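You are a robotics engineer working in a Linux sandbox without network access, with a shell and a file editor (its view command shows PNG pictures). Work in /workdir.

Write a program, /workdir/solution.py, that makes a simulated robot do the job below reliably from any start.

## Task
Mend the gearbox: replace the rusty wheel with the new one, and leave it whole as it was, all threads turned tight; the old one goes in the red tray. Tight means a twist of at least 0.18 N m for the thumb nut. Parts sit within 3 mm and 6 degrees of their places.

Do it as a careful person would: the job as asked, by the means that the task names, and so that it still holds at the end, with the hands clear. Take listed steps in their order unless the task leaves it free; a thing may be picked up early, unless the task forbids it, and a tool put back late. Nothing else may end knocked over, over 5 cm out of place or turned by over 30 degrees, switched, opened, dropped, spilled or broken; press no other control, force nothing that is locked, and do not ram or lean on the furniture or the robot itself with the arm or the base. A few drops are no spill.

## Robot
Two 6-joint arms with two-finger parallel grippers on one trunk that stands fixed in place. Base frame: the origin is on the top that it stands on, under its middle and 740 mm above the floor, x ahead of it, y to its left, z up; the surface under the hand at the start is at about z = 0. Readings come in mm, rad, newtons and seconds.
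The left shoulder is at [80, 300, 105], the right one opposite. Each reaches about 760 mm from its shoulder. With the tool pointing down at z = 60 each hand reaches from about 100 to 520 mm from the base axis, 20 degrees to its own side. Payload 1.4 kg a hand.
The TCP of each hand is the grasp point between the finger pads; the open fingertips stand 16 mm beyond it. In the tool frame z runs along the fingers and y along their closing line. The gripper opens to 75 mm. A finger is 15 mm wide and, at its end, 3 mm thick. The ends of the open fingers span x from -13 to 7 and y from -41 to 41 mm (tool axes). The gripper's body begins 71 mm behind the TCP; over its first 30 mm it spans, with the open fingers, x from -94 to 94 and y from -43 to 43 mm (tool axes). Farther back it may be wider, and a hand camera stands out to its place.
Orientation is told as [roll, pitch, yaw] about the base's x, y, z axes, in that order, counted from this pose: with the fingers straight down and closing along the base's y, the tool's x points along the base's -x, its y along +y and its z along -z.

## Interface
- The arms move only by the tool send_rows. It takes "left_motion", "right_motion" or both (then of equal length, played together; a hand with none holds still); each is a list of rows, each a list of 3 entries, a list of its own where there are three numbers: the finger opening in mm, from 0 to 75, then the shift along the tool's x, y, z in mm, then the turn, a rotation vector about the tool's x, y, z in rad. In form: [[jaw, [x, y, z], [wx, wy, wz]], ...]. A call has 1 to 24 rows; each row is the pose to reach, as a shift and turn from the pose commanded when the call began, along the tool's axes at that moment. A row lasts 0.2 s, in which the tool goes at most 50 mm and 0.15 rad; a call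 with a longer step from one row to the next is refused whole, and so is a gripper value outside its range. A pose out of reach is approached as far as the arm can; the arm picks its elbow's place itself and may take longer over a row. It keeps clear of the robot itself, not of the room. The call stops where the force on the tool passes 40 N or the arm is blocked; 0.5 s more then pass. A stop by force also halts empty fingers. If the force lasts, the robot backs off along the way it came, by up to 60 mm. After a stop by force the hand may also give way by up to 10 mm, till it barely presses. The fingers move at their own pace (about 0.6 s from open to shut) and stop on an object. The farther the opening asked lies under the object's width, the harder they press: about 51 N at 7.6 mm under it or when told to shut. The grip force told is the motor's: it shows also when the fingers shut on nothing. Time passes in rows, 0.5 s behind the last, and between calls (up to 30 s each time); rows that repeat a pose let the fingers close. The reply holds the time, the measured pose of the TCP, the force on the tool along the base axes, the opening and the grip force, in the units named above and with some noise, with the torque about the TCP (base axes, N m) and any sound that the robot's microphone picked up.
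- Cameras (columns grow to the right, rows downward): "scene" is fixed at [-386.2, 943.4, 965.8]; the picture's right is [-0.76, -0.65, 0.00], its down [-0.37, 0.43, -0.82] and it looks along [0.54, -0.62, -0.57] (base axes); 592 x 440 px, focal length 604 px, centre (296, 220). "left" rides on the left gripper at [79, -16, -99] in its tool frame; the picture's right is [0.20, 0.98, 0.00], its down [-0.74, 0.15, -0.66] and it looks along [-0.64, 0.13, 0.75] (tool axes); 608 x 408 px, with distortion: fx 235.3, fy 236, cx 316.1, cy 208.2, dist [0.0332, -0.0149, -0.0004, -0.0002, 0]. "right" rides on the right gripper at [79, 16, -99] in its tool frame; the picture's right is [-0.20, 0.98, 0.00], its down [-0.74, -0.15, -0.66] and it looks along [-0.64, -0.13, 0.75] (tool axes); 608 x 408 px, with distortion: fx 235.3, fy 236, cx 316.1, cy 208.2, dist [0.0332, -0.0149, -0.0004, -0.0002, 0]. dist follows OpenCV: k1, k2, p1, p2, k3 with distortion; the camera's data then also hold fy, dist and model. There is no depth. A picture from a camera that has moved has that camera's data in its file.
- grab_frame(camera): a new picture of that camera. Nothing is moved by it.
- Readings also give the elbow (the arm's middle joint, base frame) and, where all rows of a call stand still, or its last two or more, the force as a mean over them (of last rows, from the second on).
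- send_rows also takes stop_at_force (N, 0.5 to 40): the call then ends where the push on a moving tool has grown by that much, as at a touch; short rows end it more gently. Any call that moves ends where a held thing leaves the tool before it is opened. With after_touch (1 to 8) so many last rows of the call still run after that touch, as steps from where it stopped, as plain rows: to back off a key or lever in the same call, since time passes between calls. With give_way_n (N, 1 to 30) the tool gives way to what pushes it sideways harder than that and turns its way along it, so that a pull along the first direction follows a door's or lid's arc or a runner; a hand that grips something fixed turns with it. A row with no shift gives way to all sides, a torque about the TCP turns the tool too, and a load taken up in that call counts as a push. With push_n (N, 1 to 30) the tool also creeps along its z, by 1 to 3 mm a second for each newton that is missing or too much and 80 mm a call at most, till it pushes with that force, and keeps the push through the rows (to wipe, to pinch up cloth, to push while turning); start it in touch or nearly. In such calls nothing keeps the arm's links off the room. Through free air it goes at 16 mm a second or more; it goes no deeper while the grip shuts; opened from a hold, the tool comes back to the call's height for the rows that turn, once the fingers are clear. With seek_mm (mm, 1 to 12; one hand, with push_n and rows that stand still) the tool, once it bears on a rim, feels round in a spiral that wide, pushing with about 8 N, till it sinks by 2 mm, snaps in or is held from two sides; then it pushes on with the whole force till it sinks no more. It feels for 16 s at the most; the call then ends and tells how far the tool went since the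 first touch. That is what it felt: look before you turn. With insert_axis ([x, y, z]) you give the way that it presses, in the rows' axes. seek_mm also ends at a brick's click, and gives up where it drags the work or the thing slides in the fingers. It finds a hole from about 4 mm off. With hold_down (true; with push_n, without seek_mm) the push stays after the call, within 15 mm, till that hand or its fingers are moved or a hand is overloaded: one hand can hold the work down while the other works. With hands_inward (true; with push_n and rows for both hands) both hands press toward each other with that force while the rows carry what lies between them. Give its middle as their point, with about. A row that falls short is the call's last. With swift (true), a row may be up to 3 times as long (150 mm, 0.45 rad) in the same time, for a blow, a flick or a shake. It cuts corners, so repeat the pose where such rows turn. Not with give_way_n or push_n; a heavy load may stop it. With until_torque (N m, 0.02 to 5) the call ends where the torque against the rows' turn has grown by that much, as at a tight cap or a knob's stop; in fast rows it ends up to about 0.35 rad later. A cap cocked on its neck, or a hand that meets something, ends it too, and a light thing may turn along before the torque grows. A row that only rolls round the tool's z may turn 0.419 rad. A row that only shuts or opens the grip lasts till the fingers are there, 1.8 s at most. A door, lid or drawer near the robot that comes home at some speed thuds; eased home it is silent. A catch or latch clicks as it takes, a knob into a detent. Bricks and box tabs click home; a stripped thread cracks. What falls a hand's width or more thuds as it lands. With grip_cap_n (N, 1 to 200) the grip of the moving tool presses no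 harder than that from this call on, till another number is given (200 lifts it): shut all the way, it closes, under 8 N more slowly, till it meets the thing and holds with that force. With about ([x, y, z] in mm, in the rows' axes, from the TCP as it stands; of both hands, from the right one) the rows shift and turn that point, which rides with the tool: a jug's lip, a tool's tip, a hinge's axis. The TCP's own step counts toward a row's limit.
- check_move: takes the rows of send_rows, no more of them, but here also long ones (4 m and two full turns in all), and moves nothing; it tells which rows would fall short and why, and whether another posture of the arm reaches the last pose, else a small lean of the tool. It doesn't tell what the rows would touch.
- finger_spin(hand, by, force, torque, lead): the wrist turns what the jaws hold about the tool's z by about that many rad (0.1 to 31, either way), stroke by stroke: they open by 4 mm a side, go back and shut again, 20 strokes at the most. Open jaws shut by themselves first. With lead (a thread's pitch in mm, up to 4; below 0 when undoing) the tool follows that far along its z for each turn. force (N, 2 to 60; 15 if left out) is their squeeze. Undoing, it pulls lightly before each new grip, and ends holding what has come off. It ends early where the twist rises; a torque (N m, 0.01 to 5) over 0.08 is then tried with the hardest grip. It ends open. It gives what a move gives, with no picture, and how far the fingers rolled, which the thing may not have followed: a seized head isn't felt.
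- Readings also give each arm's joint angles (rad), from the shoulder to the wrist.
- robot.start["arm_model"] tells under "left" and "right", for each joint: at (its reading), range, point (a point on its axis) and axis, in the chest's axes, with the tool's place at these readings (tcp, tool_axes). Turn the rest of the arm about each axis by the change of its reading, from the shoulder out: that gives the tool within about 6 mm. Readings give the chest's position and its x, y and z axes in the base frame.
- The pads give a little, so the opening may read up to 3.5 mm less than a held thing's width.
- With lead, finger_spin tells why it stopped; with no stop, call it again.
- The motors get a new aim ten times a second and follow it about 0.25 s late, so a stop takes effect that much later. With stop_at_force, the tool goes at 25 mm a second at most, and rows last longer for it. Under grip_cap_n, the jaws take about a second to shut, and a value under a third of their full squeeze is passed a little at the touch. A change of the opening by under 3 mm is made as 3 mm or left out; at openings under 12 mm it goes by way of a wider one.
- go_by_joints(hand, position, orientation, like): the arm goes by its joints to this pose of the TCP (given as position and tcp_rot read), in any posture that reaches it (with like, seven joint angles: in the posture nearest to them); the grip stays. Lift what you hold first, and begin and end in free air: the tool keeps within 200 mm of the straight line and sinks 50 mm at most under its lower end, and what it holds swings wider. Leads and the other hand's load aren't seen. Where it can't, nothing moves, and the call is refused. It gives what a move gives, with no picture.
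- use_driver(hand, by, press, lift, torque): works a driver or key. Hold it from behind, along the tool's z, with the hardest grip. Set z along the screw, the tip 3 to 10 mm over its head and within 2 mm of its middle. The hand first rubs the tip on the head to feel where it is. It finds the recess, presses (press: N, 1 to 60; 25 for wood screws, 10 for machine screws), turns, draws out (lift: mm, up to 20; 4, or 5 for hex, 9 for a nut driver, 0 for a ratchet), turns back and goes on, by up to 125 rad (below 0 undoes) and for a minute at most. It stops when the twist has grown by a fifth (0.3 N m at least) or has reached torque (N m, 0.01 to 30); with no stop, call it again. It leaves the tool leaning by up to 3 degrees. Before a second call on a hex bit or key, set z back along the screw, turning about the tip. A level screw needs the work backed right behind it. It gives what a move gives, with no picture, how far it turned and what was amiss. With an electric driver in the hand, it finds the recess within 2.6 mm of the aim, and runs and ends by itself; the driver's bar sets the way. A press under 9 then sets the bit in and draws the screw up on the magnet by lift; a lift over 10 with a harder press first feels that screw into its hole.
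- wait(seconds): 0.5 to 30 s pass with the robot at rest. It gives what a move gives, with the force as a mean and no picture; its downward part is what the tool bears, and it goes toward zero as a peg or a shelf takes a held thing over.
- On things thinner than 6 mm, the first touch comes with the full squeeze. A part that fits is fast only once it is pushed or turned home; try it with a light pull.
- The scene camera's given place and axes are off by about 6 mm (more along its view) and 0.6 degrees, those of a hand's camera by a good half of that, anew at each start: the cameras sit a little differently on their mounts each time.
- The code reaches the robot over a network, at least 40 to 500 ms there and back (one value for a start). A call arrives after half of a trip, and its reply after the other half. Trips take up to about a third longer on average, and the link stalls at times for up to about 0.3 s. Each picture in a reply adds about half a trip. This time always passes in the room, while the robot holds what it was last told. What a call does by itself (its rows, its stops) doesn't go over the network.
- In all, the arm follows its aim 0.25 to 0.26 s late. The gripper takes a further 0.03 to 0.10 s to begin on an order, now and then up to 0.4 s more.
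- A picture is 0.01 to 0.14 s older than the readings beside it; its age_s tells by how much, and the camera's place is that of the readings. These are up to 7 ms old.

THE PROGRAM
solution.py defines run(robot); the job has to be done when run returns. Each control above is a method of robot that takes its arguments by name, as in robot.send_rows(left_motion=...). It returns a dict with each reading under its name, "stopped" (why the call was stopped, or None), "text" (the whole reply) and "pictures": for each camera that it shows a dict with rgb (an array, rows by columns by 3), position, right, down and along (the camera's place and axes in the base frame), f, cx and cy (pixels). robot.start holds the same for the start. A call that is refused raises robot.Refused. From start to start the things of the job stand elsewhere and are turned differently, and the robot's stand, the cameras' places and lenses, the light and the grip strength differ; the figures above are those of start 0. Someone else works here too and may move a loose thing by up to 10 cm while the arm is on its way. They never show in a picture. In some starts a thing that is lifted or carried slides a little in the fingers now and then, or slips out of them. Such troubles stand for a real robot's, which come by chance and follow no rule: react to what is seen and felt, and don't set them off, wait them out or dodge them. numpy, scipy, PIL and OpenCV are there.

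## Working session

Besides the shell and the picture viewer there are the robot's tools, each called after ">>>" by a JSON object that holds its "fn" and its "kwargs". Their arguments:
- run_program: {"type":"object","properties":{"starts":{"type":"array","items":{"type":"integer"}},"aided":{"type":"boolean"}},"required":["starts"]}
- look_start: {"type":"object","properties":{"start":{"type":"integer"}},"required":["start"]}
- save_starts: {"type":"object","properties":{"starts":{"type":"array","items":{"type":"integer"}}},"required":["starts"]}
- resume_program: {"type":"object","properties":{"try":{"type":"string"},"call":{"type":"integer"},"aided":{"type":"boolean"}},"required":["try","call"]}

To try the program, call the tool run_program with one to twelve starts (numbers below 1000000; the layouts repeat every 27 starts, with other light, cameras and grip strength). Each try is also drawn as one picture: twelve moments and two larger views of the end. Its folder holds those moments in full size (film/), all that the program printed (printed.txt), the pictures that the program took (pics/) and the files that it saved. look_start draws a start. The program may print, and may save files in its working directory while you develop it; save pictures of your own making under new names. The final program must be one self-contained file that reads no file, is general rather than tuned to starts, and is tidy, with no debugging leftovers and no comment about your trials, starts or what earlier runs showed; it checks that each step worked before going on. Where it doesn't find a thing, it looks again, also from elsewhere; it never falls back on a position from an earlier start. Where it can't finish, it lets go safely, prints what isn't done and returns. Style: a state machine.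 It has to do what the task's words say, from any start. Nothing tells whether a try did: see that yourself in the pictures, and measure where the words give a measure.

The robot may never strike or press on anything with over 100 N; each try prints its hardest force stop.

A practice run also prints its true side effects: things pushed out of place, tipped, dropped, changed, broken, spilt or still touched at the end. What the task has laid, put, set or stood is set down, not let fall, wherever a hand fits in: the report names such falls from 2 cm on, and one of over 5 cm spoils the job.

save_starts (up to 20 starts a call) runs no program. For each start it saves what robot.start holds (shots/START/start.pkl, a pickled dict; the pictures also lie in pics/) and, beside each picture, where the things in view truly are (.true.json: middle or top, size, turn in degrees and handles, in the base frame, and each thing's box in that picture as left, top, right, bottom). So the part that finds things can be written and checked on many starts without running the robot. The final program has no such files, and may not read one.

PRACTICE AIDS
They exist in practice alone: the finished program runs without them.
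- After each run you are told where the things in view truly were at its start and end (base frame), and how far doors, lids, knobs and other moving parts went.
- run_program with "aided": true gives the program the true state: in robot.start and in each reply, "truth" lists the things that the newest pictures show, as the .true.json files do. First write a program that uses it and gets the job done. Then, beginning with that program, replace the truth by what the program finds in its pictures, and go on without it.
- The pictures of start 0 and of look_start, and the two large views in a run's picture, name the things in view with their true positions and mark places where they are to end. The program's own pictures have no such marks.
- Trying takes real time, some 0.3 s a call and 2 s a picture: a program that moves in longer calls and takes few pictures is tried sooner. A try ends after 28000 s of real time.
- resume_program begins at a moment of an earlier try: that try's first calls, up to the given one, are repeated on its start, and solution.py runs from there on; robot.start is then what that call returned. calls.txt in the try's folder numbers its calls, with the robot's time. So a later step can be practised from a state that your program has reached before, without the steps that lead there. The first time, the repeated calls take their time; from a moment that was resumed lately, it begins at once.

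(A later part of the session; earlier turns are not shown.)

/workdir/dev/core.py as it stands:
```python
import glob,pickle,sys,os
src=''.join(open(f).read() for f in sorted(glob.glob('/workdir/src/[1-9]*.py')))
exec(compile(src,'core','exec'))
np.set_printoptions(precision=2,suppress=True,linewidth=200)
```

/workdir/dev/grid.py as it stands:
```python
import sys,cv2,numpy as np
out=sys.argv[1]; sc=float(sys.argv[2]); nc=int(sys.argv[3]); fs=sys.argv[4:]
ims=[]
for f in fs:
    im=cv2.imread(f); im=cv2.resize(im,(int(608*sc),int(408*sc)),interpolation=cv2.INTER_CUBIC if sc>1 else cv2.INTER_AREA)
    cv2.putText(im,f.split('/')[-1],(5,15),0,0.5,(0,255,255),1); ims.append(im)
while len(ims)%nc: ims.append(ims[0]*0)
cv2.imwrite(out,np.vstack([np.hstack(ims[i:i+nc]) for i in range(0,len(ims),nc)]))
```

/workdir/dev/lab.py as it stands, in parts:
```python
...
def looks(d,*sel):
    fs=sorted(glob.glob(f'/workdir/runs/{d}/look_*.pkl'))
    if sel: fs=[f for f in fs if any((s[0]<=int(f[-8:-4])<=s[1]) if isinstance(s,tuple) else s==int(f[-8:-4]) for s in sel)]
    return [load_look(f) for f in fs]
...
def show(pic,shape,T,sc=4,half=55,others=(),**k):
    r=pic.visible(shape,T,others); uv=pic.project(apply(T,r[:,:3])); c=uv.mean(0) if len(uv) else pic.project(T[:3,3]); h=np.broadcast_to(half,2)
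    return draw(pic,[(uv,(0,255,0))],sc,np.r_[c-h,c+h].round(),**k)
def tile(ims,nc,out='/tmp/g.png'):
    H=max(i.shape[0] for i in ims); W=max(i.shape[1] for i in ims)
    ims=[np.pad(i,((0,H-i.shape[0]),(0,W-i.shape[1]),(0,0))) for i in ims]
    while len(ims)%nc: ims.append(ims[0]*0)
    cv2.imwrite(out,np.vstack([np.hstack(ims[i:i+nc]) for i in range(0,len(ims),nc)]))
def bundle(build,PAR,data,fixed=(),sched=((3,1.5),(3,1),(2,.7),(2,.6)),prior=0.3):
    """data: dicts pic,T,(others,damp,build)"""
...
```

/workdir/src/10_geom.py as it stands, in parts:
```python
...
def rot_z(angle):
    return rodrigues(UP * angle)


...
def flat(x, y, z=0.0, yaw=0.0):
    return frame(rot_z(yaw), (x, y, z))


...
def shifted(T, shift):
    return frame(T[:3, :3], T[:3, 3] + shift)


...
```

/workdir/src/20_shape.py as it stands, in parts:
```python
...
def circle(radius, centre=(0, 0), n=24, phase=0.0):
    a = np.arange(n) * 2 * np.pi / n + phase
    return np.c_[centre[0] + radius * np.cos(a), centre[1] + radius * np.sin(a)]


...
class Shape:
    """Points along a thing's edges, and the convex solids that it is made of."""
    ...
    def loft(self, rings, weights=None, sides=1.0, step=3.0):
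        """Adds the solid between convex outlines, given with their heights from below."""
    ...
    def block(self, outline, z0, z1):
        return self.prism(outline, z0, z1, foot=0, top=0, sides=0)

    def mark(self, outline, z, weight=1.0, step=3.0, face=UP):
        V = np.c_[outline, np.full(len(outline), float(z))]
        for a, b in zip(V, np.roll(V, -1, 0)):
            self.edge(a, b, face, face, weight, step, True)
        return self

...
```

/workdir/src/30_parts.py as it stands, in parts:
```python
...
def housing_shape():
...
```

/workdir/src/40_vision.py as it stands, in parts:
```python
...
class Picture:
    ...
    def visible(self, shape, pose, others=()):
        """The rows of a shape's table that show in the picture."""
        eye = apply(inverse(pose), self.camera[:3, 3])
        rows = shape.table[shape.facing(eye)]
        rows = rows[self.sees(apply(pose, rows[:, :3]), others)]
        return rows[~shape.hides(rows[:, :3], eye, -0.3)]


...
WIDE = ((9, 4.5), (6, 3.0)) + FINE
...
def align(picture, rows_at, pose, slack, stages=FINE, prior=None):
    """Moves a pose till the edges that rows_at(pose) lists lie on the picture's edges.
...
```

```bash
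cd /workdir && cat > /tmp/a.py <<'EOF'
exec(open('/workdir/dev/lab.py').read())
PAR=dict(r0=17.3,w0=2.7,r1=21.3,w1=2.0,r2=23.7,w2=.8,h=11.1,hr=10.6,kz=23,kr=10.4,hz=32.5,tr=9.6,tz=34)
def build(p):
    s=Shape(); t=np.array([(p['r0'],-p['w0']),(p['r1'],-p['w1']),(p['r2'],-p['w2']),(p['r2'],p['w2']),(p['r1'],p['w1']),(p['r0'],p['w0'])])
    o=np.vstack([t@rot_z(k*np.pi/6)[:2,:2].T for k in range(12)])
    s.block(circle(24.5),0,p['h']).mark(o,p['h'],step=30)
    s.loft([(circle(p['hr']),p['h']),(circle(p['kr']),p['hz']),(circle(p['tr']),p['tz'])],(.3,.5,1),step=3)
    return s
S=build(PAR); ims=[]
for name,sel,T0 in(('old',[(166,172),180,182,186,188,190,193],None),('new',[(234,246)],flat(442,218,0,np.radians(31)))):
    data=[]
    for p in looks('014_start0',*sel):
        if T0 is None:
            H=housing_shape(); B,q=align(p,lambda T:p.visible(H,T),p.D['extra']['box'],[10]*3+[.1]*3,WIDE); T=B@flat(-21.25,0,28); damp=[1e4]*3+[1e8]*2+[1e2]
        else:
            T=max((align(p,lambda T:p.visible(S,T),shifted(T0,[dx,dy,0])@flat(0,0,0,a),[10,10,3,.001,.001,.2],WIDE[1:]) for dx in(-5,0,5) for dy in(-5,0,5) for a in(-.1,0,.1)),key=lambda x:x[1])[0]; damp=[.01,.01,1e2]+[1e8]*2+[1e2]
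        data.append(dict(pic=p,T=T,damp=damp))
    P=bundle(build,PAR,data,fixed=['h'] if name=='new' else [],sched=((2,1),(2,.7),(2,.6)))
    print([d['T'][:3,3] for d in data])
    ims+=[show(d['pic'],build(P),d['T'],5,45) for d in data[:4]]
tile(ims,4)
EOF
python3 /tmp/a.py
```

```text
2 1 rms 0.533 q 0.492
2 0.7 rms 0.441 q 0.436
2 0.6 rms 0.397 q 0.412
{'r0': 17.29, 'w0': 2.74, 'r1': 21.27, 'w1': 1.98, 'r2': 23.6, 'w2': 0.73, 'h': 11.11, 'hr': 10.72, 'kz': 23.0, 'kr': 10.07, 'hz': 32.1, 'tr': 9.09, 'tz': 33.95}
[array([214.55,  -8.96,  27.31]), array([213.58,  -8.2 ,  27.69]), array([211.76,  -9.48,  28.96]), array([212.89,  -8.47,  28.67]), array([209.49, -10.18,  29.42]), array([214.77,  -7.66,  26.67]), array([213.18,  -8.83,  27.36]), array([212.48,  -8.65,  28.28]), array([212.36,  -8.8 ,  27.76])]
2 1 rms 0.502 q 0.588
2 0.7 rms 0.413 q 0.537
2 0.6 rms 0.369 q 0.529
{'r0': 17.14, 'w0': 2.86, 'r1': 21.35, 'w1': 2.24, 'r2': 23.77, 'w2': 0.83, 'h': 11.1, 'hr': 10.27, 'kz': 23.0, 'kr': 10.2, 'hz': 32.02, 'tr': 8.43, 'tz': 34.2}
[array([436.54, 219.91,   0.25]), array([437.  , 218.89,  -1.32]), array([436.62, 219.52,  -0.13]), array([436.92, 219.59,  -0.82]), array([436.63, 221.55,  -0.11])]
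```

View /tmp/g.png

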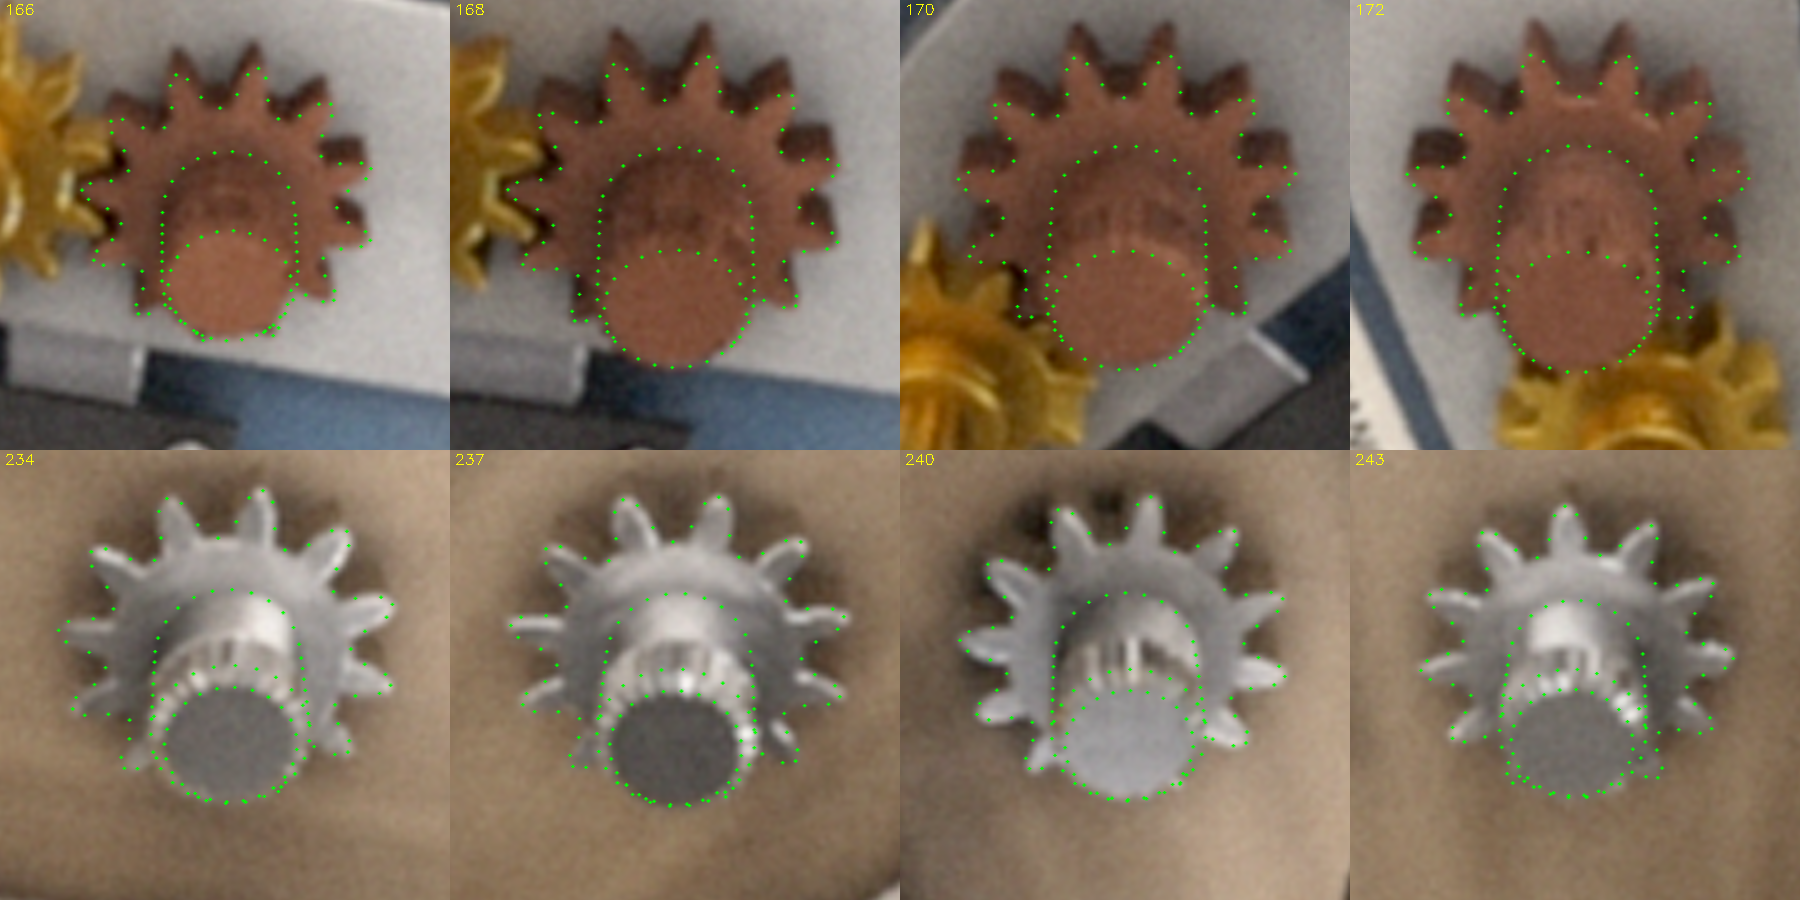

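```bash
cd /workdir && python3 dev/grid.py /tmp/h.png 0.5 6 $(for s in 0 1 2 3 4 5 6 7 8 9 10 11 12 13 14 15 16 17; do echo shots/$s/pics/000_left.png shots/$s/pics/000_right.png; done)
```

```text
(no output)
```

View /tmp/h.png

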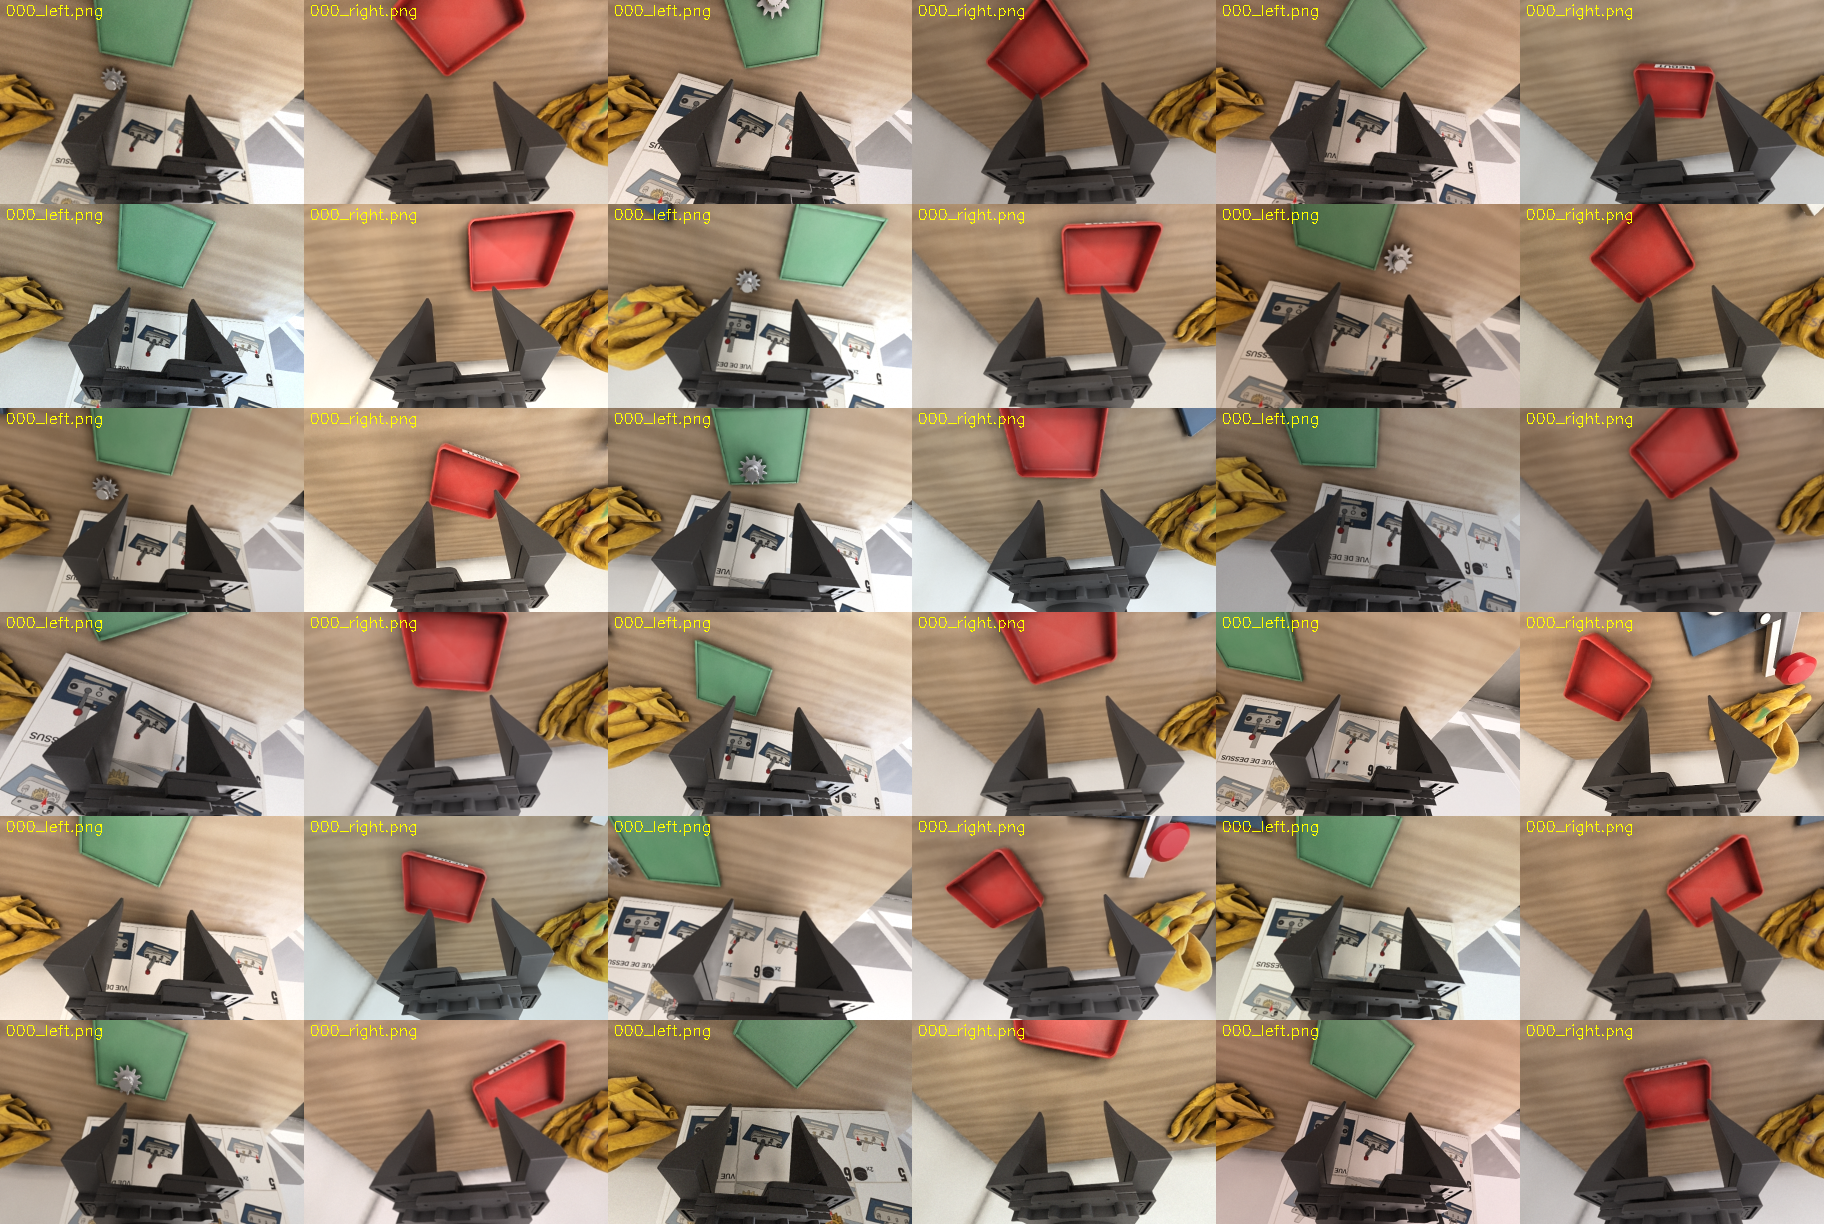

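```bash
cd /workdir && ls -la . src dev && cat src/10_geom.py src/20_shape.py src/30_parts.py
```

```text
.:
total 80
drwxr-xr-x  9 agent agent  4096 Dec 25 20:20 .
drwxr-xr-x 22 root  root   4096 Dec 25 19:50 ..
drwxr-xr-x  2 agent agent  4096 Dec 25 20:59 __pycache__
drwxr-xr-x  2 agent agent  4096 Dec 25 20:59 dev
-rw-r--r--  1 agent agent   711 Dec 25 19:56 mont.py
drwxr-xr-x  2 agent agent  4096 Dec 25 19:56 pics
drwxr-xr-x 25 agent agent  4096 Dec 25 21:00 runs
drwxr-xr-x 34 agent agent  4096 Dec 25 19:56 shots
-rw-r--r--  1 agent agent 34948 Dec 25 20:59 solution.py
drwxr-xr-x  2 agent agent  4096 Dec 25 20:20 src
drwxr-xr-x  3 agent agent  4096 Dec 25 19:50 start0
-rw-r--r--  1 agent agent   371 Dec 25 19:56 tab.py

dev:
total 1624
drwxr-xr-x 2 agent agent    4096 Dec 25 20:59 .
drwxr-xr-x 9 agent agent    4096 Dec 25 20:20 ..
-rw-r--r-- 1 agent agent    1209 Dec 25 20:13 an1.py
-rw-r--r-- 1 agent agent    3419 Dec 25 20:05 ba0.py
-rw-r--r-- 1 agent agent 1495400 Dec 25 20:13 ba1.pkl
-rw-r--r-- 1 agent agent    1456 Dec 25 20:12 ba1.py
-rw-r--r-- 1 agent agent     201 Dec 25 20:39 core.py
-rw-r--r-- 1 agent agent    1037 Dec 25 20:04 crop.py
-rw-r--r-- 1 agent agent    1457 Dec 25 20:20 dbg.py
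-rw-r--r-- 1 agent agent    1139 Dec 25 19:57 e1.py
-rw-r--r-- 1 agent agent     506 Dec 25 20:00 e2.py
-rw-r--r-- 1 agent agent     364 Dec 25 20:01 e3.py
-rw-r--r-- 1 agent agent     541 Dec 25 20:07 e4.py
-rw-r--r-- 1 agent agent    1052 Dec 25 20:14 e5.py
-rw-r--r-- 1 agent agent   11963 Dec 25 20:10 fing.pkl
-rw-r--r-- 1 agent agent    1064 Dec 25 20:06 fing.py
-rw-r--r-- 1 agent agent    5119 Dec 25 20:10 fing2.py
-rw-r--r-- 1 agent agent    1529 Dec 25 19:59 geo.py
-rw-r--r-- 1 agent agent     451 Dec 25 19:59 grid.py
-rw-r--r-- 1 agent agent    1339 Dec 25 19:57 kin.py
-rw-r--r-- 1 agent agent    4033 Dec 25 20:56 lab.py
-rw-r--r-- 1 agent agent    2392 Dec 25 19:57 lib0.py
-rw-r--r-- 1 agent agent    6356 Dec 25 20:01 lib1.py
-rw-r--r-- 1 agent agent     853 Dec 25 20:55 looks.py
-rw-r--r-- 1 agent agent     733 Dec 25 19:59 m3.py
-rwxr-xr-x 1 agent agent     104 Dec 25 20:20 mk.sh
-rw-r--r-- 1 agent agent    1925 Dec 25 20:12 model1.py
-rw-r--r-- 1 agent agent    6271 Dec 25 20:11 pm.py
-rw-r--r-- 1 agent agent    4933 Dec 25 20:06 vis.py
-rw-r--r-- 1 agent agent    1699 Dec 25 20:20 x1.py
-rw-r--r-- 1 agent agent    3712 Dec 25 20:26 x2.py
-rw-r--r-- 1 agent agent    4130 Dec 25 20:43 x3.py
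-rw-r--r-- 1 agent agent     977 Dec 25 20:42 x4.py
-rw-r--r-- 1 agent agent    2395 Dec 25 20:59 x5.py

src:
total 52
drwxr-xr-x 2 agent agent  4096 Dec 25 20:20 .
drwxr-xr-x 9 agent agent  4096 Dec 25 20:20 ..
-rw-r--r-- 1 agent agent  1959 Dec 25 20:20 10_geom.py
-rw-r--r-- 1 agent agent  3987 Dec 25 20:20 20_shape.py
-rw-r--r-- 1 agent agent  1375 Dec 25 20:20 30_parts.py
-rw-r--r-- 1 agent agent  9244 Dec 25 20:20 40_vision.py
-rw-r--r-- 1 agent agent 10401 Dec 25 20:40 50_arm.py
-rw-r--r-- 1 agent agent  4130 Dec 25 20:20 60_cell.py
"""Swap the rusty wheel of the gearbox for the new one.

Lengths are mm, angles rad, poses 4x4 matrices. The gearbox's frame lies on the table midway
between its two studs, x along them, y toward its handle. Every part has a frame of its own
at the middle of its underside.
"""
import cv2
import numpy as np
from scipy.optimize import least_squares
from scipy.spatial.transform import Rotation

# ---------------------------------------------------------------- geometry

UP = np.array([0.0, 0.0, 1.0])
DOWN = np.diag([-1.0, 1.0, -1.0])


def rodrigues(w):
    return cv2.Rodrigues(np.asarray(w, float))[0]


def rotvec(R):
    return Rotation.from_matrix(R).as_rotvec()


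def rot_z(angle):
    return rodrigues(UP * angle)


def frame(R=np.eye(3), p=(0, 0, 0)):
    T = np.eye(4)
    T[:3, :3], T[:3, 3] = R, p
    return T


def flat(x, y, z=0.0, yaw=0.0):
    return frame(rot_z(yaw), (x, y, z))


def inverse(T):
    return frame(T[:3, :3].T, -T[:3, :3].T @ T[:3, 3])


def apply(T, points):
    return np.asarray(points, float) @ T[:3, :3].T + T[:3, 3]


def shifted(T, shift):
    return frame(T[:3, :3], T[:3, 3] + shift)


def raised(T, height):
    return shifted(T, UP * height)


def turned(T, w, about):
    R = rodrigues(w)
    return frame(R, about - R @ about) @ T


def gap(A, B):
    """Shift and turn, along the outer axes, that take pose A to pose B."""
    return np.r_[B[:3, 3] - A[:3, 3], rotvec(B[:3, :3] @ A[:3, :3].T)]


def nudged(T, step):
    return frame(rodrigues(step[3:]) @ T[:3, :3], T[:3, 3] + step[:3])


def norm(v):
    return np.linalg.norm(v, axis=-1)


def unit(v):
    return v / np.maximum(norm(v), 1e-9)[..., None]


def wrap(angle, period=2 * np.pi):
    return (angle + period / 2) % period - period / 2


def yaw_of(T):
    return np.arctan2(T[1, 0] - T[0, 1], T[0, 0] + T[1, 1])


def tilt_of(T):
    return np.arccos(np.clip(T[2, 2], -1, 1))


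def proper(R):
    u, _, vt = np.linalg.svd(R)
    return u @ vt


# ---------------------------------------------------------------- shapes

def circle(radius, centre=(0, 0), n=24, phase=0.0):
    a = np.arange(n) * 2 * np.pi / n + phase
    return np.c_[centre[0] + radius * np.cos(a), centre[1] + radius * np.sin(a)]


def rect(x0, x1, y0, y1):
    return np.array([[x0, y0], [x1, y0], [x1, y1], [x0, y1]], float)


def rounded(corners, radius, n=4):
    corners, out = np.asarray(corners, float), []
    for a, b, c in zip(np.roll(corners, 1, 0), corners, np.roll(corners, -1, 0)):
        first = np.arctan2(*(b - a)[::-1])
        bend = (np.arctan2(*(c - b)[::-1]) - first) % (2 * np.pi)
        half = first + bend / 2
        middle = b + radius / np.cos(bend / 2) * np.array([-np.sin(half), np.cos(half)])
        out += [middle + radius * np.array([np.sin(t), -np.cos(t)])
                for t in first + bend * np.linspace(0, 1, n)]
    return np.array(out)


class Shape:
    """Points along a thing's edges, and the convex solids that it is made of."""

    def __init__(self):
        self.rows, self.solids, self.cache = [], [], np.zeros((0, 14))

    @property
    def table(self):
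        """One row a point: place, tangent, the normals of both faces, is it a crease, weight."""
        if len(self.cache) != len(self.rows):
            self.cache = np.array(self.rows)
        return self.cache

    def edge(self, a, b, face1, face2, weight, step, crease=False):
        if weight > 0:
            n = max(1, int(norm(b - a) / step + 0.513))
            rest = np.r_[unit(b - a), face1, face2, crease or face1 @ face2 < 0.8, weight]
            self.rows += [np.r_[a + t * (b - a), rest] for t in (np.arange(n) + 0.5) / n]

    def loft(self, rings, weights=None, sides=1.0, step=3.0):
        """Adds the solid between convex outlines, given with their heights from below."""
        V = [np.c_[outline, np.full(len(outline), float(z))] for outline, z in rings]
        n = len(V[0])
        walls = [unit(np.cross(np.roll(a, -1, 0) - a, b - a)) for a, b in zip(V, V[1:])]
        for a, b, f in zip(V, V[1:], walls):
            self.solids.append((np.vstack([f, UP, -UP]), np.r_[(f * a).sum(1), b[0, 2], -a[0, 2]]))
            for i in range(n):
                self.edge(a[i], b[i], f[i - 1], f[i], sides, min(step, 3.0))
        faces = [np.tile(-UP, (n, 1))] + walls + [np.tile(UP, (n, 1))]
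        for k, a in enumerate(V):
            for i in range(n):
                self.edge(a[i], a[(i + 1) % n], faces[k][i], faces[k + 1][i],
                          1.0 if weights is None else weights[k], step)
        return self

    def prism(self, outline, z0, z1, foot=1.0, top=1.0, **options):
        return self.loft([(outline, z0), (outline, z1)], (foot, top), **options)

    def block(self, outline, z0, z1):
        return self.prism(outline, z0, z1, foot=0, top=0, sides=0)

    def mark(self, outline, z, weight=1.0, step=3.0, face=UP):
        V = np.c_[outline, np.full(len(outline), float(z))]
        for a, b in zip(V, np.roll(V, -1, 0)):
            self.edge(a, b, face, face, weight, step, True)
        return self

    def facing(self, eye):
        t = self.table
        view = unit(eye - t[:, :3])
        f1, f2 = (view * t[:, 6:9]).sum(1), (view * t[:, 9:12]).sum(1)
        return (f1 * f2 < 0) | ((t[:, 12] > 0) & (np.minimum(f1, f2) > 0))

    def hides(self, points, eye, grow):
        hidden = np.zeros(len(points), bool)
        for A, b in self.solids:
            d0, d1 = points @ A.T - b - grow, A @ eye - b - grow
            t = d0 / np.where(d0 == d1, 1e-9, d0 - d1)
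            enter = np.where((d0 > 0) & (d1 <= 0), t, 0).max(1)
            leave = np.where((d0 <= 0) & (d1 > 0), t, 1).min(1)
            hidden |= (leave > enter) & ~((d0 > 0) & (d1 > 0)).any(1)
        return hidden

    def distance(self, points):
        """At most the distance of each point from the shape; below zero inside it."""
        return np.min([(points @ A.T - b).max(-1) for A, b in self.solids], 0)


# ---------------------------------------------------------------- the gearbox and its parts

def housing_shape():
    s = Shape()
    s.prism(rect(-119.5, 119.5, -74.4, 74.4), 0, 10.6, foot=0.5, step=4)
    s.mark(rect(-55.3, 55.3, -65.3, -46.9), 10.6, step=4)
    s.prism(rounded(rect(-89.8, 89.8, -33.8, 33.8), 13), 10.6, 27.0, foot=0.3, step=4)
    s.prism(rect(-12.7, 12.7, 33.8, 149.8), 18, 23.3, foot=0, step=4)
    s.prism(rect(-33.1, 33.1, 49.1, 66.8), 23.3, 27.6, foot=0)
    for x in (-25.1, 25.1):
        s.prism(circle(5.6, (x, 58), 12), 27.6, 31.1, foot=0)
    return s


def cover_shape():
    s = Shape()
    outline = [(-90.1, -15.3), (-35.3, -38.2), (-7.3, -38.2), (90.1, -16.5), (90.1, 22), (-90.1, 22)]
    s.prism(rounded(outline, 7.3, 3), 0, 3.9, foot=0.5, step=4)
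    s.prism(circle(8.9, (-21.2, -26), 16), 3.9, 19.4)
    s.prism(circle(4, (-21.2, -26), 12), 19.4, 21.7, foot=0)
    return s


def nut_shape():
    return Shape().prism(circle(14.65), 0, 17).mark(circle(4.2, n=12), 17)


def crank_shape():
    s = Shape()
    s.prism(circle(13), 0, 23.5)
    s.prism(rect(-7, 7, 8, 103.3), 17, 23.3, foot=0.3)
    s.loft([(circle(r, (0, 97)), z) for r, z in ((7, 29), (15, 37.6), (15, 49.4), (11, 53.6))], (0, 1, 1, 1))
    return s


def wheel_shape():
    s = Shape()
    s.block(circle(24), 0, 10)
    s.prism(circle(10.4), 10, 32)
    return s
```

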